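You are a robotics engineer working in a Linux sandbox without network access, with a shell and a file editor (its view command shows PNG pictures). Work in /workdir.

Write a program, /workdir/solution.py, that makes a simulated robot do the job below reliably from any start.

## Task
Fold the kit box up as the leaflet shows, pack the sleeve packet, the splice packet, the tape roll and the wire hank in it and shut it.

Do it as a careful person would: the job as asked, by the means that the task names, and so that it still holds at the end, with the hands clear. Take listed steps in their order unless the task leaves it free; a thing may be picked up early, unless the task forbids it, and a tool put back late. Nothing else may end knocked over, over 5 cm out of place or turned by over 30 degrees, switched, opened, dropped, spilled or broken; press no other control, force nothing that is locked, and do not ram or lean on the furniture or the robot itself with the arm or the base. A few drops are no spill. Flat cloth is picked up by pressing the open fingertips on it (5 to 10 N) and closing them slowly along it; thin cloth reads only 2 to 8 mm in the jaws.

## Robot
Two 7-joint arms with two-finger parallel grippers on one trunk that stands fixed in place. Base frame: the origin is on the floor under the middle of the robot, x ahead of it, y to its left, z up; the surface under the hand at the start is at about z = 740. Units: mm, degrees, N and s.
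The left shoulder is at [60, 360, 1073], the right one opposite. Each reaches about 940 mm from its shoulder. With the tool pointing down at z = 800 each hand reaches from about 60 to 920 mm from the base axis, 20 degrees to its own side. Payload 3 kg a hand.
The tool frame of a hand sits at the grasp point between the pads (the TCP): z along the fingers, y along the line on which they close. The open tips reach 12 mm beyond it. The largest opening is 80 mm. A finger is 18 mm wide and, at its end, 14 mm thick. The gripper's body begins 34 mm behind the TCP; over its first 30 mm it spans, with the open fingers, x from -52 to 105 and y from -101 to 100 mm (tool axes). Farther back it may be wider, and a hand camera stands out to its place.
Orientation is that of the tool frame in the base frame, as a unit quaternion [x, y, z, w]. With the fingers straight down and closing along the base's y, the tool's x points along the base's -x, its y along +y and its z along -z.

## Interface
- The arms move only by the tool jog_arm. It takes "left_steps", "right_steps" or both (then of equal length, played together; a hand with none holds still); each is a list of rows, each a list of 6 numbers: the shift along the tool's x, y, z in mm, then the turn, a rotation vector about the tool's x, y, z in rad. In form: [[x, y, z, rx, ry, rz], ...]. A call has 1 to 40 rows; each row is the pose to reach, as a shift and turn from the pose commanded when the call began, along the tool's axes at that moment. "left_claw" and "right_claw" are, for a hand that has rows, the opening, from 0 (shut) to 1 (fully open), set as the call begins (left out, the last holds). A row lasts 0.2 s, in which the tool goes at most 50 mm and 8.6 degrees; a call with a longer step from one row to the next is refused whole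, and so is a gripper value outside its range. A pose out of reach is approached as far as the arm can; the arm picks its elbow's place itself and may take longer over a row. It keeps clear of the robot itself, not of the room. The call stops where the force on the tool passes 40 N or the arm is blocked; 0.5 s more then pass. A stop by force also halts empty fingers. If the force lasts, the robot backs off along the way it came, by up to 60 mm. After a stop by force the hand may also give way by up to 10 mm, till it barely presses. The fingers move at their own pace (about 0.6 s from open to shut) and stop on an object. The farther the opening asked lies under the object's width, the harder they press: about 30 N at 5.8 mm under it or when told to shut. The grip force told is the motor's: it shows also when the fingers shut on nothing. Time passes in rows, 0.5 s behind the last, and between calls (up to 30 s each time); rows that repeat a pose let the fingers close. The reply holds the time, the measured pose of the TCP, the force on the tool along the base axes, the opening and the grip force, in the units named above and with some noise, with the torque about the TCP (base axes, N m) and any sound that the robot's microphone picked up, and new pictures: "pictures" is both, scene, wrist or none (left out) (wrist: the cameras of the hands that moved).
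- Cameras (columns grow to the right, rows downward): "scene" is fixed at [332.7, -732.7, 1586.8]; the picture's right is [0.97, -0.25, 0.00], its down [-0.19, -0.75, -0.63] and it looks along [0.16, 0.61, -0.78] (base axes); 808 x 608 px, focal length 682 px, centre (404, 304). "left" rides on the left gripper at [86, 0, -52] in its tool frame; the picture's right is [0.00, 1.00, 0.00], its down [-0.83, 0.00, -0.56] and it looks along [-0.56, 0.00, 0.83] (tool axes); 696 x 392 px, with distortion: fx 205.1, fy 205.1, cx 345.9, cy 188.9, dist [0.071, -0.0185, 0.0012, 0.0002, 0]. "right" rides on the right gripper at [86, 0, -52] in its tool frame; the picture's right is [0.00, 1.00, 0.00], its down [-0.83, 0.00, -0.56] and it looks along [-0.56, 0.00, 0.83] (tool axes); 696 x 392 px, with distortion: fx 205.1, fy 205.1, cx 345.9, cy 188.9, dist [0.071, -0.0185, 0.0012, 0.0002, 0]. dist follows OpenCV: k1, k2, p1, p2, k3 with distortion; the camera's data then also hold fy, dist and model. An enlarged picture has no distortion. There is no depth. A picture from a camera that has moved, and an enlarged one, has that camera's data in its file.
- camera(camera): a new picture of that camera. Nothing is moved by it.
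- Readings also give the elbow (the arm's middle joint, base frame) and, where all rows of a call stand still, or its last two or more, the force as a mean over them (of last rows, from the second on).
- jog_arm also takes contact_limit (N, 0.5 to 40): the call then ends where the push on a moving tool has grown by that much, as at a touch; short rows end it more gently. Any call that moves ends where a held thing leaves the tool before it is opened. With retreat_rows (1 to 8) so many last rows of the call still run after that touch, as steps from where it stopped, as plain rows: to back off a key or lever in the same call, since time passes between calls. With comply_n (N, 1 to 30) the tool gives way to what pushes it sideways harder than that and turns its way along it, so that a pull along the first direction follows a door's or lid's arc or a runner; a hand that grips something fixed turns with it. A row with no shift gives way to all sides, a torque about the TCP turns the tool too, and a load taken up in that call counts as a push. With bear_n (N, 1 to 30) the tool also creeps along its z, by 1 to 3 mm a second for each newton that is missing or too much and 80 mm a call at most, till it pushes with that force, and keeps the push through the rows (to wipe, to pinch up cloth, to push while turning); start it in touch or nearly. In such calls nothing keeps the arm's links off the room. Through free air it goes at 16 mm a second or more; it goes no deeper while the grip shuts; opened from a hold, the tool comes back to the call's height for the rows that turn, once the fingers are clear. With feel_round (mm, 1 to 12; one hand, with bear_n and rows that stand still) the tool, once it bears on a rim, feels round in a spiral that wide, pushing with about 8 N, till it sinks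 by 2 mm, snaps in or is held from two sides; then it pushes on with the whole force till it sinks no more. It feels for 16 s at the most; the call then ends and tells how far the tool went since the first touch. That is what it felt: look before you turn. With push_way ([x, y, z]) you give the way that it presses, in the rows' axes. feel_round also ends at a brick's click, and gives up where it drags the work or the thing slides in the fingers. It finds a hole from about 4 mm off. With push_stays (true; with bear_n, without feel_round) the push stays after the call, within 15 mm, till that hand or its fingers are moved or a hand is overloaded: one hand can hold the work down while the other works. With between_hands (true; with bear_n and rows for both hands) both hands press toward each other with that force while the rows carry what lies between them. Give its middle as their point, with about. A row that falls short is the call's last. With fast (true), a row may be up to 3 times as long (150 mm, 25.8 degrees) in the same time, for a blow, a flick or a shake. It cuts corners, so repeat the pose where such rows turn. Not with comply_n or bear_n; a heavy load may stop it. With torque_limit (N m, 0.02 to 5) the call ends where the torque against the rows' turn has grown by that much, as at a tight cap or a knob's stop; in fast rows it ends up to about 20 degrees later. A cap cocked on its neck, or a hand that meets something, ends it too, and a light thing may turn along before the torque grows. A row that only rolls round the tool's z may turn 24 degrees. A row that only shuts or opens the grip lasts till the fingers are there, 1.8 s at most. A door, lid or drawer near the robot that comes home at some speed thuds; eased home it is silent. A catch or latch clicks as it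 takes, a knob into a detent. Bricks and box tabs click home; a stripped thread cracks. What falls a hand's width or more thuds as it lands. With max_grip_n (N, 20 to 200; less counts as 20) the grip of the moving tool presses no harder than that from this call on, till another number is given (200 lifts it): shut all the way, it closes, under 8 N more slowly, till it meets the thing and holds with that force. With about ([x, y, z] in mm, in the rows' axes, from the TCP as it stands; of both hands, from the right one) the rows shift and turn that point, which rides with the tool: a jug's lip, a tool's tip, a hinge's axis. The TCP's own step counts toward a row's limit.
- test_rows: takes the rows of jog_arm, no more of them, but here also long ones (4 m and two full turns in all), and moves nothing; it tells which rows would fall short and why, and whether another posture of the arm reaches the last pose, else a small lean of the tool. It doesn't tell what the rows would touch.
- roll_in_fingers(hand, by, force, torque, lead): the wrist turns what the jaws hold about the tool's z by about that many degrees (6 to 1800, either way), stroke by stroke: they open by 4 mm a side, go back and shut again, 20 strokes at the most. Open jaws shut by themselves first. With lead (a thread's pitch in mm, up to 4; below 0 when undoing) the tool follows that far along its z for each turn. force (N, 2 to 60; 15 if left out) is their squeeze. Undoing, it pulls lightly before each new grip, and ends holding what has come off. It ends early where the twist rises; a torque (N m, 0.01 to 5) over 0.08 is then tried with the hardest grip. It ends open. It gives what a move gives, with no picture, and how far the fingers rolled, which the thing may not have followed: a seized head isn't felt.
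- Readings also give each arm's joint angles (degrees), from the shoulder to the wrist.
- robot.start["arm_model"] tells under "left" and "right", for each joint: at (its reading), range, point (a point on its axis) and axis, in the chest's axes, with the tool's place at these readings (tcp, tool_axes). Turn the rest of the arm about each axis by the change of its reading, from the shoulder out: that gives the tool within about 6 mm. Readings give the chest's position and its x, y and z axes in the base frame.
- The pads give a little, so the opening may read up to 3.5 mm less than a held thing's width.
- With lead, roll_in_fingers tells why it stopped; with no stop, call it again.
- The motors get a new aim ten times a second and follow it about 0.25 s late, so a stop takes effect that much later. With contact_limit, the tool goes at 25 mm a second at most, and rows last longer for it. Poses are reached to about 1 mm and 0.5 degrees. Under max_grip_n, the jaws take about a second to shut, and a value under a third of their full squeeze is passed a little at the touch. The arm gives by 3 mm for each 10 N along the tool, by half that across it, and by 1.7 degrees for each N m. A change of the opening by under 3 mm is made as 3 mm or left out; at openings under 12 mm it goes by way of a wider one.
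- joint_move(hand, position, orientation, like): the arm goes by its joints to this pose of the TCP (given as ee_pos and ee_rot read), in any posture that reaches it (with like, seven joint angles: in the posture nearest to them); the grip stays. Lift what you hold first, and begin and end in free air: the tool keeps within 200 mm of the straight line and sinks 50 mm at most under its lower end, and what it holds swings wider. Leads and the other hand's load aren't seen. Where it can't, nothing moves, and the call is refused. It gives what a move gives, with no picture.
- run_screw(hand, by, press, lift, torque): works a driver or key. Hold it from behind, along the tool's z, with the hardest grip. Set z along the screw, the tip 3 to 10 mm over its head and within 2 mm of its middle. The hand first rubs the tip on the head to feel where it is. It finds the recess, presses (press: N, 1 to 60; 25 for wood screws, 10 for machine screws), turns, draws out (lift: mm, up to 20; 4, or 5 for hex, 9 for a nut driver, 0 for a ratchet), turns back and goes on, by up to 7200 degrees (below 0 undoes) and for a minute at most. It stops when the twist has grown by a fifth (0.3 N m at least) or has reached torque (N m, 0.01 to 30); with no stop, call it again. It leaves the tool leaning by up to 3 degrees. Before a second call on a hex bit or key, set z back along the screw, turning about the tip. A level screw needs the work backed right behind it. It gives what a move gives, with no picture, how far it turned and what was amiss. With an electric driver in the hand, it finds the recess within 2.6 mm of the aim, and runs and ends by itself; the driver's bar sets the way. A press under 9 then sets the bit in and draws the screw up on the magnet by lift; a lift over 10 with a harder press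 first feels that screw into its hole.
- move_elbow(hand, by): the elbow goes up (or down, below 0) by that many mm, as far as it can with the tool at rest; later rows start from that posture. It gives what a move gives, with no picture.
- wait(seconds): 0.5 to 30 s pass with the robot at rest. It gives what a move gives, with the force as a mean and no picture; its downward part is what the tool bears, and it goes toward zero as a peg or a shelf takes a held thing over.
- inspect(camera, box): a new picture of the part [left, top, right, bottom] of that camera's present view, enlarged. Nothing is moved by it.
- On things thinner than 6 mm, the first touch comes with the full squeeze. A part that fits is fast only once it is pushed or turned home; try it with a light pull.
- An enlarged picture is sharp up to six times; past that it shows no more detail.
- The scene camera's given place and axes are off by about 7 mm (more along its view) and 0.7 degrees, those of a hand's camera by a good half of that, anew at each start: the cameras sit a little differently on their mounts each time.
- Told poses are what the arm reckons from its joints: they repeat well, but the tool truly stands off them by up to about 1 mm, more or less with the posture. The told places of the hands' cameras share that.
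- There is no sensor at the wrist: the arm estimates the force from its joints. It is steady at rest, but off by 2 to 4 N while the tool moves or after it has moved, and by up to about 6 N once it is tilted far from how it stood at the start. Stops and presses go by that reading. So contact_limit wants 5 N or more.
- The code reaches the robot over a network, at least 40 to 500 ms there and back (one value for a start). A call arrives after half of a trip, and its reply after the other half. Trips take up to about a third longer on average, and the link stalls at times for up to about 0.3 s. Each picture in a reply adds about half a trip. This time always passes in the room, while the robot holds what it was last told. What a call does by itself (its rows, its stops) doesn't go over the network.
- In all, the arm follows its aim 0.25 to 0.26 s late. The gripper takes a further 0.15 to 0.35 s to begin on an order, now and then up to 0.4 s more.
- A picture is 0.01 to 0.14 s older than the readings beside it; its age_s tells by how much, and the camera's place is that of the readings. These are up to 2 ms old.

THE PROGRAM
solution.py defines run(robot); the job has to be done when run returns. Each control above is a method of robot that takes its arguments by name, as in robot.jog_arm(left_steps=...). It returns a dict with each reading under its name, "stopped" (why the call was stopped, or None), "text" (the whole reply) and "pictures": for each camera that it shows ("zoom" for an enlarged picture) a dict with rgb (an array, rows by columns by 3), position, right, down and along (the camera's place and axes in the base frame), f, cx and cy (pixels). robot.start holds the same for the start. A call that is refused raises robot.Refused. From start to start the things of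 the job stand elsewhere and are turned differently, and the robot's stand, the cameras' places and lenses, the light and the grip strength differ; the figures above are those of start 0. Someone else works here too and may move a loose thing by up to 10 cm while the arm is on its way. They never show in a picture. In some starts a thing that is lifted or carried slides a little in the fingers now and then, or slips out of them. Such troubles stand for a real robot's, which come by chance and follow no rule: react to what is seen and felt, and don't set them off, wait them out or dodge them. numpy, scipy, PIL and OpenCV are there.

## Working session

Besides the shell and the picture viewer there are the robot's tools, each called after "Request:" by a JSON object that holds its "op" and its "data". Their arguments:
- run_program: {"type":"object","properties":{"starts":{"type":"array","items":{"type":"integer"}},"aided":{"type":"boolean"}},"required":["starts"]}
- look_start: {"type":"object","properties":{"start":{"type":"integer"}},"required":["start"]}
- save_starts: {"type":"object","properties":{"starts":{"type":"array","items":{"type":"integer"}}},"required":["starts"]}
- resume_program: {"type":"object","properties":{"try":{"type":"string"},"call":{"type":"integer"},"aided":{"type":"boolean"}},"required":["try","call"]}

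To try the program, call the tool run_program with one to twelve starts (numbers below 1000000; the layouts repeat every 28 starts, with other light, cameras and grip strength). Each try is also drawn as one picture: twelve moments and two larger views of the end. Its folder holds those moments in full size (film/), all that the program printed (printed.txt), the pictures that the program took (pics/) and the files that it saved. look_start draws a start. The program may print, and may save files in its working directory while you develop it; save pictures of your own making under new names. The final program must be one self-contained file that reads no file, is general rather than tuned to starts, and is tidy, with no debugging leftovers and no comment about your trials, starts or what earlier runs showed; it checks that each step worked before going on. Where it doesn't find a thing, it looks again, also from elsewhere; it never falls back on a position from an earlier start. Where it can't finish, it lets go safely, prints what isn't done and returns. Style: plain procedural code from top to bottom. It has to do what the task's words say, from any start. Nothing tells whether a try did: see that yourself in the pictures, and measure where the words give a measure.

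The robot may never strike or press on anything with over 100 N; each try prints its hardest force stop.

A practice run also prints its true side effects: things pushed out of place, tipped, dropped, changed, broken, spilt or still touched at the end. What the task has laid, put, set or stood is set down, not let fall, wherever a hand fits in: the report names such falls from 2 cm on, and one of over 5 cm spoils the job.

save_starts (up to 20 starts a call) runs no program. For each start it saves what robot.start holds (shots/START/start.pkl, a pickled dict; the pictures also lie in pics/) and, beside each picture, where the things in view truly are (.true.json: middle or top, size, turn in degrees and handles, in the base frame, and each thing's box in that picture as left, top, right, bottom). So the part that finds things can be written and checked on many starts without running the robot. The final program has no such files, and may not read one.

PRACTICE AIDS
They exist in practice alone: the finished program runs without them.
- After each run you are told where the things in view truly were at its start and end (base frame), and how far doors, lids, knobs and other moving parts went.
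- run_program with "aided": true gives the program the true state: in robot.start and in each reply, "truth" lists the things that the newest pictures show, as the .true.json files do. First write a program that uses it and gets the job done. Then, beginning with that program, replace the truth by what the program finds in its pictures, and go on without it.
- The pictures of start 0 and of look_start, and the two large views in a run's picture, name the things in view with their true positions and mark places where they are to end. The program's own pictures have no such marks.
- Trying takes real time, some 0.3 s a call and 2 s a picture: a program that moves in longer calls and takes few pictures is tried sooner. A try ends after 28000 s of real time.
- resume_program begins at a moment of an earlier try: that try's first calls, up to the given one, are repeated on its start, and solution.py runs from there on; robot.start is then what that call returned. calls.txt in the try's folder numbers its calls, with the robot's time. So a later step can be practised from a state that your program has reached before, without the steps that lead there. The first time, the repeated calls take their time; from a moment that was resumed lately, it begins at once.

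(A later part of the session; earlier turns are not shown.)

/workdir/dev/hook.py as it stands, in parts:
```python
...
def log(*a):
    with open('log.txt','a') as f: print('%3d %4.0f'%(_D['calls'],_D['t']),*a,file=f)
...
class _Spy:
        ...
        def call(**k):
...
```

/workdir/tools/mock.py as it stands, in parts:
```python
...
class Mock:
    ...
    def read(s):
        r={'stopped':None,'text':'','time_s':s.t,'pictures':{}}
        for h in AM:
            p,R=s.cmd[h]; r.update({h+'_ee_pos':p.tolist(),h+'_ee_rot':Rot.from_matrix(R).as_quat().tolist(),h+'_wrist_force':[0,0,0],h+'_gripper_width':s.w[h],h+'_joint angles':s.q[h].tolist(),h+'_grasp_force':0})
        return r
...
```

Request:
{"op": "run_program", "data": {"starts": [3,12], "aided": true}}

```text
start 3: the program ran to its end; ended at 467 s after 363 calls; force stops 0; side effects: none; picture: runs/050_start3/film.png
truly, at the start (base frame, mm): kit box middle [616.0, -90.0, 741.0], turned 37.0 degrees; sleeve packet middle [592.0, -416.0, 750.0], turned -115.0 degrees; kit box inside top [615.0, -89.0, 743.0], turned 37.0 degrees; splice packet middle [831.0, -449.0, 750.0], turned 72.0 degrees; tape roll middle [788.0, 247.0, 749.0], turned 158.0 degrees; wire hank middle [468.0, 340.0, 750.0], turned -121.0 degrees; kit box left front ear middle [594.0, -259.0, 741.0], turned to -0.0 degrees (shut 90.0, open 0.0); kit box right lid wing middle [556.0, 171.0, 741.0], turned to 0.0 degrees (shut 90.0, open 0.0); kit box left side middle [521.0, -161.0, 741.0], turned to -0.0 degrees (shut 90.0, open 0.0); kit box right back ear middle [637.0, 79.0, 741.0], turned to 0.0 degrees (shut 90.0, open 0.0); kit box front wall middle [689.0, -189.0, 741.0], turned to -0.0 degrees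 (shut 90.0, open 0.0); kit box wall top middle [707.0, -213.0, 741.0], turned to 0.0 degrees (shut 90.0, open 0.0); kit box lid middle [472.0, 104.0, 741.0], turned to 0.0 degrees (shut 90.0, open 0.0); kit box inner wall middle [725.0, -237.0, 741.0], turned to 0.0 degrees (shut 90.0, open 0.0); kit box back wall middle [542.0, 9.0, 741.0], turned to 0.0 degrees (shut 90.0, open 0.0); kit box lid flap middle [404.0, 195.0, 741.0], turned to 0.0 degrees (shut 90.0, open 0.0)
truly, at the end (base frame, mm): kit box middle [581.0, -82.0, 742.0], turned 11.0 degrees; sleeve packet middle [592.0, -416.0, 750.0], turned -115.0 degrees; kit box inside top [581.0, -80.0, 743.0], turned 11.0 degrees; splice packet middle [831.0, -449.0, 750.0], turned 72.0 degrees; tape roll middle [788.0, 247.0, 749.0], turned 158.0 degrees; wire hank middle [556.0, 480.0, 750.0], turned -180.0 degrees; kit box left front ear middle [489.0, -225.0, 742.0], turned to 0.0 degrees (shut 90.0, open 0.0); kit box lid flap middle [513.0, 266.0, 742.0], turned to 0.0 degrees (shut 90.0, open 0.0); kit box lid middle [535.0, 155.0, 741.0], turned to 0.0 degrees (shut 90.0, open 0.0); kit box front wall middle [605.0, -203.0, 741.0], turned to 0.0 degrees (shut 90.0, open 0.0); kit box wall top middle [611.0, -232.0, 742.0], turned to 0.0 degrees (shut 90.0, open 0.0); kit box left lid wing middle [428.0, 138.0, 742.0], turned to 0.0 degrees (shut 90.0, open 0.0); kit box inner wall middle [616.0, -261.0, 742.0], turned to 0.0 degrees (shut 90.0, open 0.0); kit box left side middle [465.0, -105.0, 742.0], turned to 0.0 degrees (shut 90.0, open 0.0); kit box right lid wing middle [640.0, 179.0, 742.0], turned to 0.1 degrees (shut 90.0, open 0.0); kit box back wall middle [557.0, 39.0, 742.0], turned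 to -0.0 degrees (shut 90.0, open 0.0)
truly, parts that move: kit box left front ear turns from 90 (shut) to 0 (open) degrees: -0 at the start, -0 to -0 on the way, 0 at the end; kit box right lid wing turns from 90 (shut) to 0 (open) degrees: 0 at the start, 0 to 0.1 on the way, 0.1 at the end; kit box left side turns from 90 (shut) to 0 (open) degrees: -0 at the start, -0 to -0 on the way, 0 at the end; kit box right back ear turns from 90 (shut) to 0 (open) degrees: 0 at the start, 0 to 0 on the way, 0 at the end; kit box front wall turns from 90 (shut) to 0 (open) degrees: -0 at the start, -0 to -0 on the way, 0 at the end; kit box wall top turns from 90 (shut) to 0 (open) degrees: 0 at the start, 0 to 0 on the way, 0 at the end; kit box lid turns from 90 (shut) to 0 (open) degrees: 0 at the start, 0 to 0 on the way, 0 at the end; kit box inner wall turns from 90 (shut) to 0 (open) degrees: 0 at the start, 0 to 0 on the way, 0 at the end
Stopped, as the blank could not be laid square and clear. Not done: laying the blank out, raising the side walls, turning the ears in, locking the front wall, folding the back wall, the wings and the flap, packing the things, shutting the lid.

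start 12: the program ran to its end; ended at 425 s after 315 calls; force stops 1, the hardest at 40 N; side effects: none; picture: runs/050_start12/film.png
truly, at the start (base frame, mm): kit box middle [505.0, 121.0, 741.0], turned 161.0 degrees; sleeve packet middle [488.0, -335.0, 750.0], turned 68.0 degrees; kit box inside top [504.0, 119.0, 743.0], turned 161.0 degrees; splice packet middle [338.0, -391.0, 750.0], turned -161.0 degrees; tape roll middle [679.0, 385.0, 749.0], turned 2.0 degrees; wire hank middle [364.0, 383.0, 750.0], turned 33.0 degrees; kit box inner wall middle [565.0, 293.0, 741.0], turned to -0.0 degrees (shut 90.0, open 0.0); kit box wall top middle [555.0, 266.0, 741.0], turned to -0.0 degrees (shut 90.0, open 0.0); kit box front wall middle [545.0, 237.0, 741.0], turned to -0.0 degrees (shut 90.0, open 0.0); kit box left lid wing middle [527.0, -146.0, 741.0], turned to 0.0 degrees (shut 90.0, open 0.0); kit box right front ear middle [434.0, 275.0, 741.0], turned to -0.0 degrees (shut 90.0, open 0.0); kit box lid flap middle [389.0, -215.0, 741.0], turned to 0.0 degrees (shut 90.0, open 0.0); kit box lid middle [426.0, -107.0, 741.0], turned to 0.0 degrees (shut 90.0, open 0.0); kit box left front ear middle [657.0, 198.0, 741.0], turned to -0.0 degrees (shut 90.0, open 0.0); kit box left back ear middle [577.0, -34.0, 741.0], turned to 0.0 degrees (shut 90.0, open 0.0); kit box back wall middle [465.0, 4.0, 741.0], turned to -0.0 degrees (shut 90.0, open 0.0)
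truly, at the end (base frame, mm): kit box middle [455.0, 86.0, 742.0], turned 178.0 degrees; sleeve packet middle [500.0, -343.0, 750.0], turned 51.0 degrees; kit box inside top [455.0, 84.0, 743.0], turned 178.0 degrees; splice packet middle [338.0, -391.0, 750.0], turned -161.0 degrees; tape roll middle [679.0, 385.0, 749.0], turned 2.0 degrees; wire hank middle [373.0, 459.0, 750.0], turned 0.0 degrees; kit box right front ear middle [341.0, 212.0, 742.0], turned to 0.0 degrees (shut 90.0, open 0.0); kit box lid flap middle [445.0, -269.0, 742.0], turned to 0.0 degrees (shut 90.0, open 0.0); kit box wall top middle [460.0, 239.0, 742.0], turned to 0.0 degrees (shut 90.0, open 0.0); kit box front wall middle [459.0, 209.0, 742.0], turned to 0.0 degrees (shut 90.0, open 0.0); kit box inner wall middle [460.0, 268.0, 742.0], turned to 0.0 degrees (shut 90.0, open 0.0); kit box right lid wing middle [340.0, -156.0, 742.0], turned to 0.1 degrees (shut 90.0, open 0.0); kit box lid middle [448.0, -155.0, 741.0], turned to 0.0 degrees (shut 90.0, open 0.0); kit box right side middle [337.0, 89.0, 742.0], turned to 0.0 degrees (shut 90.0, open 0.0); kit box left lid wing middle [556.0, -162.0, 742.0], turned to 0.0 degrees (shut 90.0, open 0.0); kit box left front ear middle [577.0, 205.0, 742.0], turned to 0.0 degrees (shut 90.0, open 0.0)
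truly, parts that move: kit box inner wall turns from 90 (shut) to 0 (open) degrees: -0 at the start, -0 to -0 on the way, 0 at the end; kit box wall top turns from 90 (shut) to 0 (open) degrees: -0 at the start, -0 to -0 on the way, 0 at the end; kit box front wall turns from 90 (shut) to 0 (open) degrees: -0 at the start, -0 to -0 on the way, 0 at the end; kit box left lid wing turns from 90 (shut) to 0 (open) degrees: 0 at the start, 0 to 0 on the way, 0 at the end; kit box right front ear turns from 90 (shut) to 0 (open) degrees: -0 at the start, -0 to -0 on the way, 0 at the end; kit box lid flap turns from 90 (shut) to 0 (open) degrees: 0 at the start, 0 to 0 on the way, 0 at the end; kit box lid turns from 90 (shut) to 0 (open) degrees: 0 at the start, 0 to 0 on the way, 0 at the end; kit box left front ear turns from 90 (shut) to 0 (open) degrees: -0 at the start, -0 to -0 on the way, 0 at the end
Stopped, as the blank could not be laid square and clear. Not done: laying the blank out, raising the side walls, turning the ears in, locking the front wall, folding the back wall, the wings and the flap, packing the things, shutting the lid.
```

```bash
cd /workdir && grep -v find_thing runs/050_start3/log.txt | cut -c1-220 | head -30; grep find_thing runs/050_start3/log.txt | head -12; echo; grep -v find_thing runs/050_start12/log.txt | cut -c1-220 | head -30
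```

```text
  6    5 survey [617 -93 37] edge 405.0 ends [-675 575] leaf [865 -160 5] d[-1 3 0]
  6    5 choose_grasp sleeve packet right [596 -422 64] [0, 0, 0, 0, 0] d[-1 3 0]
 14   15 choose_grasp sleeve packet right [596 -422 64] [0, 0, 0, 0, 0] d[-1 3 0]
 22   24 choose_grasp sleeve packet right [596 -423 65] [0, 0, 0, 0, 0] d[-1 3 0]
 30   33 choose_grasp sleeve packet right [596 -423 65] [0, 0, 0, 0, 0] d[-1 3 0]
 32   36   FAIL pick sleeve packet RuntimeError('the sleeve packet was not found or not gripped') d[-1 3 0] |f [-214.7 -251.3 83.5] F[0 1 0] w80.0 |b [220.6 525.3 319.3] F[1 -1 0] w80.0
 35   42 let_go  d[-1 3 0]
 38   44 choose_grasp wire hank left [469 337 239] [180, 0, 0, 0, 0] d[-2 4 1]
 42   52   STOP stopped in row 6 (left hand): the force on the tool changed by as much as was asked; the commanded pose now li
 43   54 choose_grasp wire hank left [473 342 238] [180, 0, 0, 0, 0] d[-2 4 1]
 45   55 choose_grasp wire hank left [561 364 236] [180, 0, 0, 0, 0] d[-2 4 1]
 47   58 choose_grasp wire hank left [554 360 236] [180, 0, 0, 0, 0] d[-2 4 1]
 53   66 pick wire hank  d[-2 4 1]
 53   66 choose_grasp wire hank left [560 480 0] True [0, 0, 0, 0, 0] d[-2 4 1]
 56   73 put_aside left wire hank [560 -80 0]  d[-2 4 1]
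 60   78 choose_grasp sleeve packet right [596 -423 244] [180, 0, 0, 0, 0] d[-2 4 1]
 68   89 choose_grasp sleeve packet right [597 -423 64] [0, 0, 0, 0, 0] d[-2 4 1]
 76   98 choose_grasp sleeve packet right [596 -423 65] [0, 0, 0, 0, 0] d[-2 4 1]
 84  107 choose_grasp sleeve packet right [596 -423 65] [0, 0, 0, 0, 0] d[-2 4 1]
 86  110   FAIL pick sleeve packet RuntimeError('the sleeve packet was not found or not gripped') d[-2 4 1] |f [-212.0 -251.1 83.6] F[0 0 0] w80.0 |b [216.8 527.1 319.9] F[0 0 1] w79.6
 89  115 let_go  d[-2 4 1]
 92  118 choose_grasp sleeve packet right [596 -422 244] [180, 0, 0, 0, 0] d[-2 4 1]
100  129 choose_grasp sleeve packet right [597 -423 64] [0, 0, 0, 0, 0] d[-2 4 1]
108  138 choose_grasp sleeve packet right [596 -423 64] [0, 0, 0, 0, 0] d[-2 4 1]
116  147 choose_grasp sleeve packet right [595 -423 245] [180, 0, 0, 0, 0] d[-2 4 1]
118  150   FAIL pick sleeve packet RuntimeError('the sleeve packet was not found or not gripped') d[-2 4 1] |f [-213.6 -251.8 84.1] F[1 0 0] w80.0 |b [216.1 528.1 319.9] F[1 -2 -2] w79.6
121  155 let_go  d[-2 4 1]
124  158 choose_grasp sleeve packet right [596 -423 245] [180, 0, 0, 0, 0] d[-2 4 1]
132  169 choose_grasp sleeve packet right [597 -423 64] [0, 0, 0, 0, 0] d[-2 4 1]
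140  179 choose_grasp sleeve packet right [596 -423 65] [0, 0, 0, 0, 0] d[-2 4 1]
  6    5 find_thing  tape roll [790 241 144] err[-2 6 0] d[-1 3 0]
  6    5 find_thing  splice packet [838 -446 71] err[-7 -3 1] d[-1 3 0]
  6    5 find_thing  sleeve packet [596 -422 64] err[-4 6 1] d[-1 3 0]
  6    5 find_thing  wire hank [463 336 239] err[5 4 0] d[-1 3 0]
  8    9 find_thing  sleeve packet MISS d[-1 3 0]
 14   15 find_thing  sleeve packet [596 -422 64] err[-4 6 1] d[-1 3 0]
 16   18 find_thing  sleeve packet MISS d[-1 3 0]
 22   24 find_thing  sleeve packet [596 -423 65] err[-4 7 0] d[-1 3 0]
 24   27 find_thing  sleeve packet MISS d[-1 3 0]
 30   33 find_thing  sleeve packet [596 -423 65] err[-4 7 0] d[-1 3 0]
 32   36 find_thing  sleeve packet MISS d[-1 3 0]
 38   44 find_thing  tape roll [797 244 174] err[-9 3 0] d[-2 4 1]

  6    5 survey [504 119 -19] edge 255.0 ends [-620 830] leaf [675 115 -7] d[1 2 0]
  6    5 choose_grasp sleeve packet right [486 -335 71] [0, 0, 0, 0, 0] d[1 2 0]
 14   16 choose_grasp sleeve packet right [486 -336 251] [180, 0, 0, 0, 0] d[1 2 0]
 22   25 choose_grasp sleeve packet right [486 -335 251] [180, 0, 0, 0, 0] d[1 2 0]
 30   35 choose_grasp sleeve packet right [484 -332 72] [0, 0, 0, 0, 0] d[1 2 0]
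 32   39   FAIL pick sleeve packet RuntimeError('the sleeve packet was not found or not gripped') d[1 2 0] |f [-133.5 -314.2 320.4] F[-2 1 0] w79.9 |b [128.6 433.0 83.7] F[0 0 0] w79.9
 35   44 let_go  d[1 2 0]
 38   47 choose_grasp wire hank left [363 378 213] [180, 0, 0, 0, 0] d[1 2 0]
 44   58 pick wire hank  d[1 2 0]
 44   58 choose_grasp wire hank left [370 460 0] True [0, 0, 0, 0, 0] d[1 2 0]
 46   62   STOP stopped in row 7 (left hand): the force on the tool changed by as much as was asked; the commanded pose now li
 47   65 put_aside left wire hank [447 80 0]  d[1 2 0]
 59   83   STOP stopped in row 8 (left hand): the force on the tool passed its limit at 40 N (the readings are from after the 
 59   83   FAIL drag [447 80 0] RuntimeError('a move was stopped: stopped in row 8 (left hand): the force on the tool passed its limit at 40 N (the readings are from after  d[38 24 -11] |f [31.6 -83.4 2.9] F[-3 0 3] w60.
 62   91 let_go  d[38 25 -11]
 73  108 drag [447 80 0]  d[17 12 -4]
 76  110 choose_grasp sleeve packet right [495 -344 59] [0, 0, 0, 0, 0] d[1 3 1]
 84  121 choose_grasp sleeve packet right [495 -342 58] [0, 0, 0, 0, 0] d[1 3 1]
 92  130 choose_grasp sleeve packet right [491 -337 61] [0, 0, 0, 0, 0] d[1 3 1]
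100  140 choose_grasp sleeve packet right [491 -337 62] [0, 0, 0, 0, 0] d[1 3 1]
102  143   FAIL pick sleeve packet RuntimeError('the sleeve packet was not found or not gripped') d[1 3 1] |f [-11.9 -370.1 320.3] F[-3 1 2] w79.8 |b [62.7 422.0 83.5] F[0 0 2] w79.9
105  148 let_go  d[1 3 1]
108  152 choose_grasp sleeve packet right [495 -345 59] [0, 0, 0, 0, 0] d[1 3 1]
116  162 choose_grasp sleeve packet right [494 -341 58] [0, 0, 0, 0, 0] d[1 3 1]
124  172 choose_grasp sleeve packet right [495 -341 57] [0, 0, 0, 0, 0] d[1 3 1]
132  182 choose_grasp sleeve packet right [491 -336 61] [0, 0, 0, 0, 0] d[1 3 1]
134  185   FAIL pick sleeve packet RuntimeError('the sleeve packet was not found or not gripped') d[1 3 1] |f [-12.8 -371.1 320.1] F[-3 0 1] w79.8 |b [61.4 422.4 84.3] F[-1 0 0] w79.9
137  190 let_go  d[1 3 1]
149  208 drag [447 80 0]  d[8 6 -2]
152  210 choose_grasp sleeve packet right [498 -347 55] [0, 0, 0, 0, 0] d[0 2 -0]
```

```bash
cd /workdir && cat > tools/vv.py <<'EOF'
"""helpers: load the src program and saved views"""
import glob,pickle,numpy as np,cv2,os,sys
G={}
exec(''.join(open(f).read() for f in sorted(glob.glob('/workdir/src/*.py'))),G)
def rundir(run): return sorted(glob.glob('/workdir/runs/%s*'%run))[0]
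def load(run,call,setstate=True):
    d=pickle.load(open(rundir(run)+'/v%04d.pkl'%call,'rb')); p=d['picture']; p['rgb']=cv2.imdecode(p['rgb'],1)[...,::-1].copy()
    if setstate: G['state'].update(d['state'])
    d['view']=G['view_of'](d['side'],p); d['T']={t['name']:t for t in d['truth'] or []}
    d['und']=cv2.undistort(p['rgb'],d['view']['lens'],np.array(p['dist'],float))
    return d
def calls(run): return [int(os.path.basename(f)[1:5]) for f in sorted(glob.glob(rundir(run)+'/v*.pkl'))]
def classes(v):
    o=np.zeros(v['warm'].shape+(3,),np.uint8)
    for k,c in dict(table=(0,110,0),card=(160,110,60),white=(255,255,255),red=(255,0,0),yellow=(255,255,0),blue=(0,0,255)).items(): o[v[k]]=c
    return o
def overlay(d):
    im=d['und'].copy(); fr=G['panel_frames']()
    for n,p in G['PANELS'].items():
        s,t=fr[n]; px,ok=G['project'](d['view'],(np.r_[p['rim']]+[0,0,1.5])@t.T+s)
        for q in px[ok]:
            if 0<=q[0]<695 and 0<=q[1]<391: im[int(round(q[1])),int(round(q[0]))]=(255,0,255)
    return im
def sheet(ims,cols=2,name='/workdir/view/s.png',scale=1):
    ims=list(ims)
    while len(ims)%cols: ims.append(0*ims[0])
    o=np.vstack([np.hstack(ims[i:i+cols]) for i in range(0,len(ims),cols)])
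    cv2.imwrite(name,cv2.resize(o,None,fx=scale,fy=scale,interpolation=cv2.INTER_AREA)[...,::-1])
if __name__=='__main__':
    ims=[]
    for a in sys.argv[2:]:
        r,c=a.split('/'); d=load(r,int(c))
        ims+={'c':lambda:[d['und'],classes(d['view'])],'o':lambda:[overlay(d)],'p':lambda:[d['und']]}[sys.argv[1]]()
    sheet(ims)
EOF
python tools/vv.py c 050_start3/8 050_start3/40 050_start3/43; sed -n 26,36p runs/050_start3/trace.txt | cut -c1-170; grep hank runs/050_start3/log.txt | head -12 | cut -c1-120
```

```text
52 64 pick d[-2 4 1] |f [-174.4 -39.9 299.9] F[1 0 0] w80.0 |b [218.3 404.5 8.1] F[-1 -1 3] w39.8
53 66 pick d[-2 4 1] |f [-174.5 -39.8 299.9] F[1 0 -1] w80.0 |b [218.2 404.4 38.9] F[0 -1 -2] w39.8
54 68 travel d[-2 4 1] |f [-174.2 -39.8 299.8] F[0 1 0] w80.0 |b [292.9 497.3 38.8] F[0 -1 2] w39.8
55 70 set_down d[-2 4 1] |f [-174.5 -40.0 299.9] F[0 1 0] w80.0 |b [292.9 497.0 8.0] F[0 -1 3] w39.8
56 73 release d[-2 4 1] |f [-174.4 -40.0 299.9] F[0 1 0] w80.0 |b [293.2 496.6 77.5] F[0 0 0] w47.7
57 76 travel d[-2 4 1] |f [-174.5 -39.8 299.9] F[1 1 -1] w80.0 |b [133.2 514.8 250.1] F[1 0 1] w79.6
58 78 lay_out d[-2 4 1] |f [-174.5 -40.1 299.8] F[0 0 0] w80.0 |b [97.1 329.2 299.3] F[1 0 0] w79.6
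61 83 travel d[-2 4 1] |f [-212.5 -251.3 83.2] F[0 0 -1] w80.0 |b [96.8 329.7 299.7] F[-1 -1 1] w79.6
63 86 overview d[-2 4 1] |f [-299.0 1.6 349.8] F[1 1 -1] w80.0 |b [19.6 435.7 349.9] F[1 -1 0] w79.6
66 89 overview d[-2 4 1] |f [-262.4 -261.6 318.6] F[0 1 -1] w80.0 |b [281.8 479.7 319.3] F[1 -1 1] w79.6
69 92 travel d[-2 4 1] |f [-211.2 -251.7 83.5] F[0 1 -1] w80.0 |b [281.4 480.0 319.4] F[0 0 0] w79.6
  6    5 find_thing  wire hank [463 336 239] err[5 4 0] d[-1 3 0]
 38   44 find_thing  wire hank [469 337 239] err[-1 3 0] d[-2 4 1]
 38   44 choose_grasp wire hank left [469 337 239] [180, 0, 0, 0, 0] d[-2 4 1]
 40   49 find_thing  wire hank [473 342 58] err[-5 -2 1] d[-2 4 1]
 43   54 choose_grasp wire hank left [473 342 238] [180, 0, 0, 0, 0] d[-2 4 1]
 45   55 find_thing  wire hank [561 364 56] err[-11 -5 1] d[-2 4 1]
 45   55 choose_grasp wire hank left [561 364 236] [180, 0, 0, 0, 0] d[-2 4 1]
 47   58 find_thing  wire hank [554 360 56] err[-4 -1 1] d[-2 4 1]
 47   58 choose_grasp wire hank left [554 360 236] [180, 0, 0, 0, 0] d[-2 4 1]
 49   59 find_thing  wire hank [555 361 236] err[-5 -2 1] d[-2 4 1]
 53   66 pick wire hank  d[-2 4 1]
 53   66 choose_grasp wire hank left [560 480 0] True [0, 0, 0, 0, 0] d[-2 4 1]Traceback (most recent call last):
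  File "/workdir/tools/vv.py", line 32, in <module>
    r,c=a.split('/'); d=load(r,int(c))
                        ~~~~^^^^^^^^^^
  File "/workdir/tools/vv.py", line 7, in load
    d=pickle.load(open(rundir(run)+'/v%04d.pkl'%call,'rb')); p=d['picture']; p['rgb']=cv2.imdecode(p['rgb'],1)[...,::-1].copy()
                  ~~~~^^^^^^^^^^^^^^^^^^^^^^^^^^^^^^^^^^^^
FileNotFoundError: [Errno 2] No such file or directory: '/workdir/runs/050_start3/v0043.pkl'
```

View /workdir/view/s.png

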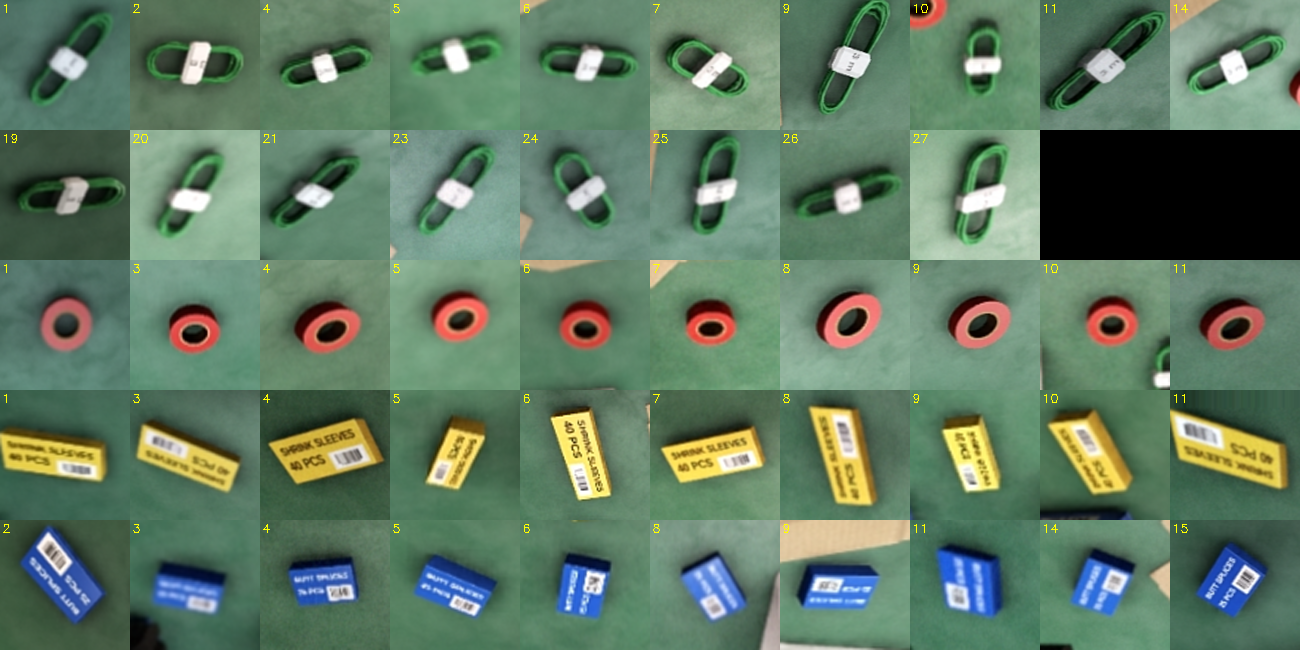

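```bash
cd /workdir && python tools/vv.py c 050_start3/8 050_start3/40 050_start3/49
```

```text
(no output)
```

View /workdir/view/s.png

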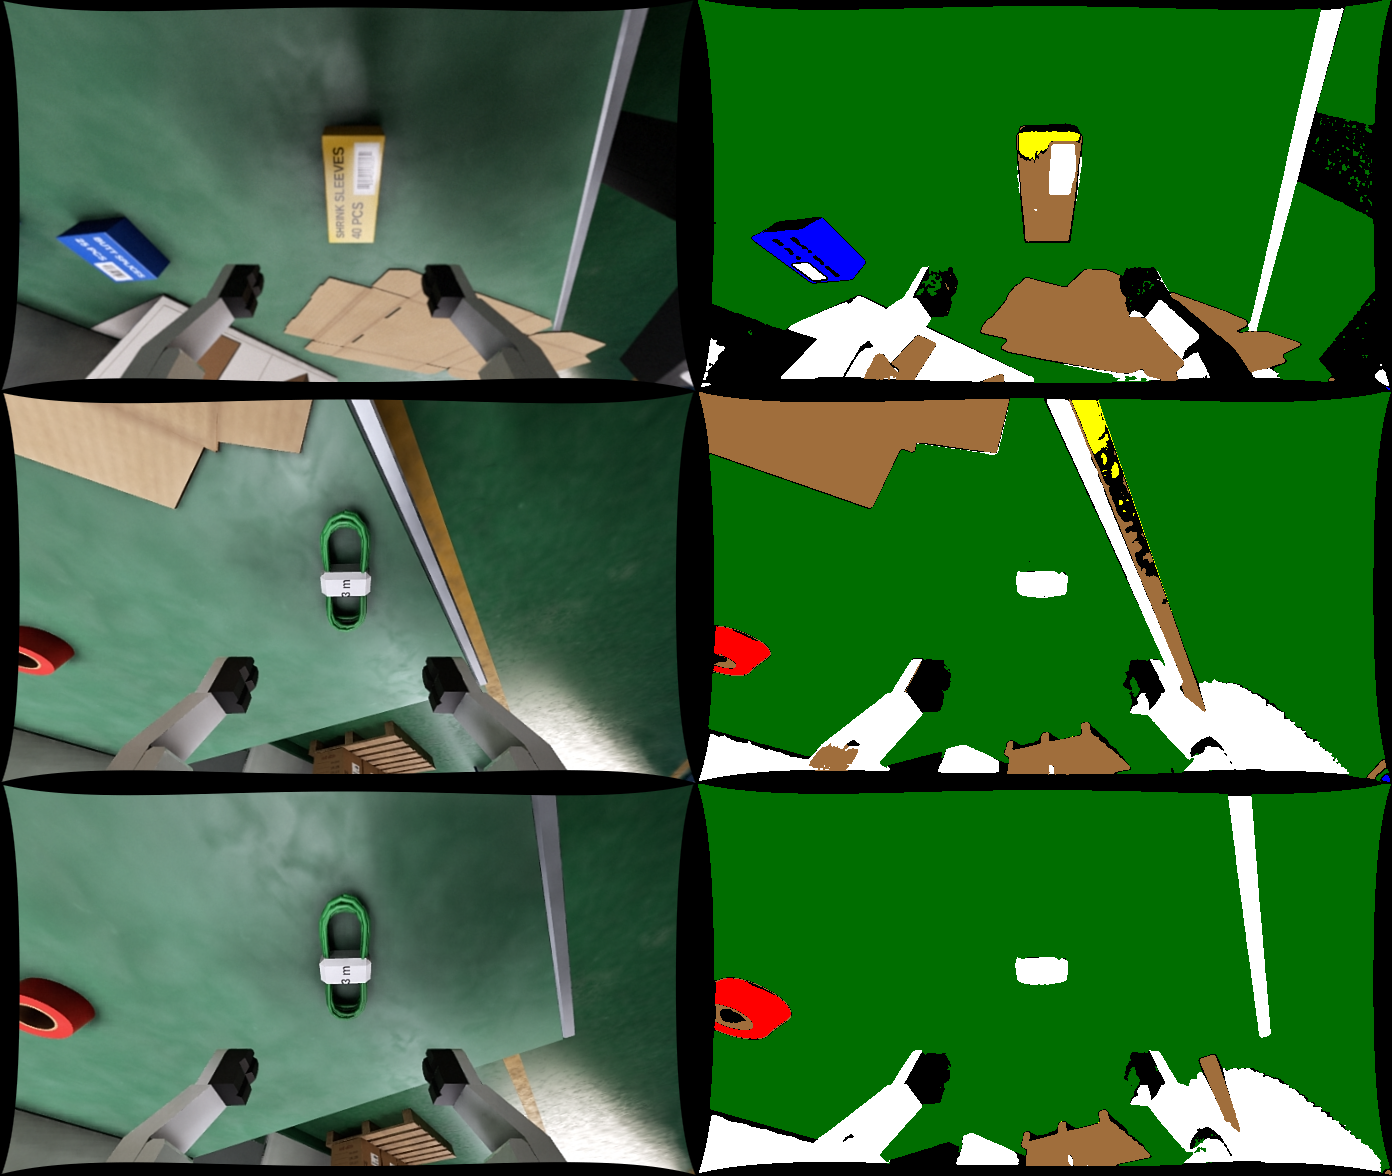

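```bash
cd /workdir && grep -E '^(39|41|42|43) ' runs/050_start3/trace.txt | cut -c1-170; grep -E '^(5[1-9]|6[5-9]|7[0-3]) ' runs/050_start12/trace.txt | cut -c1-170; cat > /tmp/a.py <<'EOF'
import sys; sys.path.insert(0,'/workdir/tools')
from vv import *
for run,cs in (('050_start3',(3,8,16)),('050_start12',(3,8,78))):
  for c in cs:
    if c not in calls(run): continue
    d=load(run,c); v=d['view']; t=d['T'].get('sleeve packet')
    if not t: continue
    rgb=cv2.GaussianBlur(d['und'].astype(np.float32),(0,0),.7)+8; a=np.log(rgb[...,0]/rgb[...,1]); b=np.log(rgb[...,2]/rgb[...,1])
    P=np.array([(x,y,20) for x in np.linspace(-45,45,7) for y in (-17,17)])@G['rot']('z',t['yaw']).T+[*t['centre'][:2],740]
    px=G['project'](v,P)[0].round().astype(int)
    print(run,c,'card a,b',np.percentile(a[v['card']],[5,50,95]).round(2),np.percentile(b[v['card']],[5,50,95]).round(2),'white',np.median(a[v['white']]).round(2),np.median(b[v['white']]).round(2))
    print('   ',' '.join('%.2f,%.2f'%(a[y,x],b[y,x]) for x,y in px))
EOF
python /tmp/a.py
```

```text
39 49 travel d[-2 4 1] |f [-174.5 -40.0 299.9] F[0 0 -1] w80.0 |b [135.8 435.2 83.7] F[-1 -1 0] w80.0
41 50 pick d[-2 4 1] |f [-174.5 -40.0 299.9] F[0 0 -1] w80.0 |b [141.7 437.3 36.2] F[-1 -1 1] w60.0
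42 52 pick d[-2 4 1] |f [-174.4 -39.9 299.9] F[1 0 0] w80.0 |b [142.1 436.7 20.4] F[1 -2 2] w60.0
43 54 pick d[-2 4 1] |f [-174.4 -40.0 299.8] F[1 0 0] w80.0 |b [141.0 436.7 84.0] F[-1 0 0] w60.0
52 72 drag d[1 2 0] |f [0.1 -69.9 40.9] F[-1 0 2] w60.8 |b [-1.7 250.1 40.4] F[-1 0 2] w60.1
53 74 press d[1 2 0] |f [0.4 -70.6 7.2] F[-1 3 2] w60.8 |b [-1.3 250.2 40.8] F[0 1 1] w60.1
54 75 press d[1 2 0] |f [0.4 -70.5 3.1] F[-2 1 4] w60.8 |b [-1.4 250.1 40.8] F[0 1 1] w60.1
55 76 press d[1 2 0] |f [0.4 -70.5 3.0] F[-5 1 13] w60.8 |b [-1.5 250.2 40.9] F[0 0 1] w60.1
56 78 press d[1 2 0] |f [0.4 -70.5 3.0] F[-5 1 13] w60.8 |b [-1.7 250.7 6.8] F[-2 1 2] w60.1
57 80 press d[1 2 0] |f [0.5 -70.6 3.0] F[-5 1 13] w60.8 |b [-1.4 250.2 3.5] F[0 1 8] w60.1
58 81 press d[1 2 0] |f [0.5 -70.6 3.0] F[-5 1 13] w60.8 |b [-1.4 250.2 3.5] F[-1 2 10] w60.1
59 83 drag d[38 24 -11] |f [31.6 -83.4 2.9] F[-3 0 3] w60.8 |b [-10.5 234.8 3.8] F[-2 1 2] w59.9
66 96 drag d[1 2 0] |f [-0.1 -69.5 39.9] F[-1 1 2] w59.8 |b [-0.0 250.3 39.3] F[0 0 2] w60.1
67 98 press d[1 2 0] |f [-0.1 -69.7 6.4] F[-2 2 0] w59.8 |b [0.2 250.4 39.7] F[0 1 2] w60.1
68 99 press d[1 2 0] |f [0.0 -69.8 2.9] F[-4 1 6] w59.6 |b [0.1 250.3 39.7] F[0 1 2] w60.1
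69 100 press d[1 2 0] |f [0.1 -69.8 2.9] F[-6 1 9] w59.6 |b [0.1 250.3 39.7] F[0 1 2] w60.1
70 102 press d[1 2 0] |f [0.1 -69.8 2.9] F[-6 0 10] w59.6 |b [0.4 250.0 6.5] F[0 0 1] w60.1
71 104 press d[1 2 0] |f [0.1 -69.8 2.9] F[-5 1 9] w59.6 |b [1.1 249.4 3.6] F[-1 0 9] w60.1
72 106 drag d[18 12 -4] |f [1.1 -69.8 3.1] F[-1 -2 7] w59.5 |b [0.7 249.3 3.4] F[-2 -2 9] w59.8
73 108 drag d[17 12 -4] |f [-0.8 -70.1 19.7] F[-2 1 -2] w59.8 |b [0.3 249.8 20.7] F[-1 1 2] w60.1
050_start3 3 card a,b [0.11 0.16 0.31] [-0.62 -0.2  -0.11] white 0.03 -0.01
    -0.00,-0.48 0.04,-0.58 0.11,-0.78 0.12,-0.93 0.16,-1.03 0.13,-0.95 0.15,-0.92 0.11,-0.82 0.11,-0.52 0.10,-0.84 0.09,-0.40 0.11,-0.87 0.10,-0.46 0.10,-0.83
050_start3 8 card a,b [0.07 0.14 0.2 ] [-0.33 -0.19 -0.12] white 0.02 -0.0
    0.07,-0.24 0.08,-0.31 0.08,-0.26 0.08,-0.24 0.09,-0.29 0.08,-0.22 0.09,-0.25 0.09,-0.22 0.04,-0.05 0.11,-0.28 0.06,-0.08 0.20,-0.66 0.25,-0.92 0.24,-0.88
050_start3 16 card a,b [0.07 0.14 0.21] [-0.33 -0.19 -0.11] white 0.03 -0.0
    0.08,-0.24 0.09,-0.32 0.08,-0.26 0.09,-0.23 0.09,-0.27 0.09,-0.21 0.08,-0.20 0.09,-0.20 0.06,-0.08 0.11,-0.25 0.13,-0.24 0.21,-0.59 0.27,-1.00 0.24,-0.88
050_start12 3 card a,b [0.1  0.12 0.24] [-0.32 -0.17 -0.15] white -0.01 0.02
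    0.04,-0.64 0.05,-0.61 0.02,-0.56 0.05,-0.53 0.03,-0.58 0.05,-0.54 0.02,-0.37 0.04,-0.45 -0.01,-0.11 0.03,-0.34 -0.03,-0.18 0.02,-0.32 -0.07,-0.30 -0.01,-0.28
050_start12 8 card a,b [0.07 0.11 0.15] [-0.23 -0.16 -0.14] white -0.04 0.01
    0.21,-1.15 0.20,-1.03 0.12,-0.37 0.02,-0.04 0.07,-0.18 0.02,-0.07 0.05,-0.17 0.07,-0.30 -0.01,-0.00 0.07,-0.28 -0.01,-0.01 0.05,-0.26 0.03,-0.16 0.04,-0.23
050_start12 78 card a,b [0.07 0.13 0.18] [-0.23 -0.18 -0.14] white -0.03 0.01
    0.21,-1.15 0.23,-1.08 0.11,-0.35 0.12,-0.35 0.06,-0.17 0.09,-0.28 0.05,-0.18 0.06,-0.18 -0.01,0.02 0.06,-0.21 -0.01,0.01 0.08,-0.24 0.02,-0.14 0.06,-0.26
```

```bash
cd /workdir
cut -c1-170 runs/037_start10/printed.txt | head -18; cut -c1-150 runs/041_start10/printed.txt | head -12; cut -c1-140 runs/045_start10/printed.txt | head -24
```

```text
press 1 19 carry 5 7 0 8 6 push 3.5 d 1.7
60 t=324 Rf=87 Lb=90 Rb=87 F=40 T=22 I=13 Lw=1 Rw=1 box[1, 0, 1] y3 t0 |r [-0.0, -189.2, 77.5] F[0.9, -3.2, 1.1] w50
under t=328 Rf=87 Lb=90 Rb=87 F=14 T=6 Lw=1 Rw=1 box[1, 0, 2] y3 t0 |r [-0.1, -238.6, 14.2] F[0.4, -0.1, -0.5] w50
90 t=333 Lf=89 Rf=88 Lb=90 Rb=87 F=80 T=14 I=5 B=1 Lw=1 box[1, 0, 3] y3 t1 |r [-0.3, -136.1, 83.9] F[1.0, -3.2, 0.0] w50
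over t=336 Lf=111 Rf=106 Lb=90 Rb=87 F=92 T=61 I=11 Lw=1 box[1, 0, 1] y3 t0 |r [-0.3, -86.9, 64.4] F[1.2, -3.6, 2.1] w50
slid t=338 Lf=111 Rf=107 Lb=90 Rb=87 F=92 T=60 I=19 Lw=1 box[1, 0, 1] y3 t0 |r [0.3, -77.0, 60.9] F[0.7, -5.7, 6.5] w50
in50 t=339 Lf=105 Rf=105 Lb=90 Rb=87 F=90 T=65 I=23 Lw=1 box[1, 0, 1] y3 t0 |r [0.5, -76.1, 56.7] F[1.3, 0.7, 6.7] w46
in46 t=341 Ls=87 Lf=105 Rf=106 Lb=90 Rb=87 F=90 T=72 I=25 box[1, 0, 1] y3 t0 |r [0.2, -76.2, 52.8] F[-0.4, 0.9, 9.7] w44
in40 t=342 Ls=90 Lf=94 Rf=93 Lb=90 Rb=87 F=90 T=87 I=27 box[1, 0, 1] y3 t0 |r [-0.3, -78.2, 42.4] F[-0.7, -0.4, 4.7] w41
in28 t=344 Ls=90 Lf=92 Rf=92 Lb=90 Rb=87 F=90 T=98 I=35 box[1, 0, 1] y3 t0 |r [-0.3, -80.2, 30.5] F[3.1, -0.3, 5.3] w36
in20 t=345 Ls=90 Lf=91 Rf=91 Lb=90 Rb=87 F=90 T=98 I=53 box[1, 0, 1] y3 t0 |r [-0.0, -84.6, 23.5] F[1.5, 0.4, 7.4] w27
in16 t=347 Ls=90 Lf=90 Rf=90 Lb=90 Rb=87 F=90 T=97 I=62 box[1, 0, 1] y3 t0 |r [0.5, -87.2, 21.6] F[-1.1, 2.2, 13.4] w22
pinch t=348 Lf=90 Rf=90 Lb=90 Rb=87 F=89 T=95 I=66 Lw=1 box[1, 0, 1] y3 t0 |r [0.6, -88.0, 21.9] F[-2.4, 7.5, 14.4] w21
['stopped', 'text', 'time_s', 'chest position', 'chest axes', 'truth', 'pictures']
4 t=355 Ls=84 Lf=88 Rf=87 Lb=90 Rb=87 F=51 T=55 I=38 box[1, 0, 2] y3 t0 |l [0.2, 175.1, 76.9] F[-0.8, 0.8, -0.3] w80 |r [-0.3, -94.1, 89.5] F[0.1, -0.9, -2.0] w30
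pull t=358 Lf=90 Lb=90 Rb=87 F=90 T=78 I=102 B=-1 Lid=1 Lw=1 Rw=1 box[0, -4, 2] y3 t0 |r [-1.6, -106.5, 12.1] F[0.0, 13.4, 1.8] w26
  SOUND heard: click, click
down t=359 Lf=90 Lb=90 Rb=87 F=90 T=81 I=100 B=-1 Lid=1 Lw=1 Rw=1 box[0, -4, 2] y3 t0 |r [-1.1, -106.1, 11.6] F[-6.3, 11.7, 17.7] w26
out t=362 Lf=90 Lb=90 Rb=87 F=90 T=81 I=98 Lw=1 Rw=1 box[0, -4, 2] y3 t0 |r [-1.1, -97.6, 68.9] F[-0.4, -1.7, -3.3] w24
press 1 22 top t=368 Lf=90 Lb=90 Rb=87 F=90 T=82 I=98 Lw=1 Rw=1 box[0, -4, 2] y3 t0 |r [-0.9, -101.7, 56.6] F[-10.2, -2.0, 30.3] w0
time_s: 368.4
left_ee_pos: [556.1, 118.6, 756.8]
left_ee_rot: [0.684, 0.719, -0.084, 0.089]
left_wrist_force: [1.4, -5.3, 15.9]
left_torque: [-0.39, 0.3, 0.17]
left_gripper_width: 80.0
left_grasp_forc
lid t=404 Ls=89 Rs=89 Lf=90 Lb=90 Rb=87 F=90 T=81 I=99 B=29 Lid=-1 box[0, 0, 1] y3 t0
pinch t=412  box[0, 0, 1] y3 t0 |l [115.5, 273.4, 97.2] F[-1.2, 0.8, 1.3] w2
top t=416 Lid=0 Rw=101 box[0, 0, 1] y3 t0 |l [81.4, 260.4, 121.5] F[-0.6, 0.9, 2.6] w2 |r [1.4, -94.1, 33.9] F[1.0, -1.5, 7.5] w10
rest t=426 Rw=57 box[0, -1, 1] y3 t0
turned t=429 Lw=1 box[0, -2, 1] y-17 t0 |r [1.2, -94.6, 33.6] F[-3.2, -3.1, 7.7] w10
lid t=429  box[0, -1, 1] y-17 t0
pinch t=435 Lid=-1 Lw=0 box[0, -1, 1] y-17 t0 |l [-122.6, 270.5, 100.8] F[-0.7, 1.3, 2.5] w2
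top t=439 Lw=101 Fl=-14 box[1, 0, 1] y-17 t0 |l [-79.2, 253.6, 131.5] F[-2.7, 1.4, 1.8] w2 |r [1.9, -93.9, 33.7] F[-0.6, -0.6, 7.0] w10
rest t=449 Lw=57 Fl=-2 box[1, 0, 1] y-17 t0
turned t=452  box[-1, -1, 1] y3 t0 |r [1.2, -95.1, 33.4] F[-2.7, -1.6, 8.2] w10
lid t=452  box[-1, -1, 1] y3 t0
pinch t=458 Fl=1 box[0, -1, 1] y3 t0 |l [0.1, 320.8, 123.5] F[-0.9, 3.0, 3.2] w3
flat t=461 Fl=100 box[0, -1, 1] y3 t0 |l [0.7, 327.7, 25.5] F[-0.5, 1.0, 2.5] w3 |r [1.9, -94.5, 33.5] F[0.3, 0.4, 7.9] w10
press 3 24 rest t=483 I=98 B=2 Lid=0 Fl=58 box[2, 0, 5] y3 t2
top t=491 Rw=151 box[2, 0, 5] y3 t2 |l [18.2, 284.5, 32.1] F[0.9, -0.4, 5.7] w80
rest t=500 Rw=89 box[3, 1, 5] y3 t2
top t=507 Lw=153 box[2, 1, 5] y3 t2 |l [-16.8, 283.9, 30.7] F[-4.3, 1.6, 4.9] w80
rest t=516 Lw=90 box[3, 1, 5] y3 t2
7 t=522 Lid=-1 box[1, -2, 1] y3 t0
```

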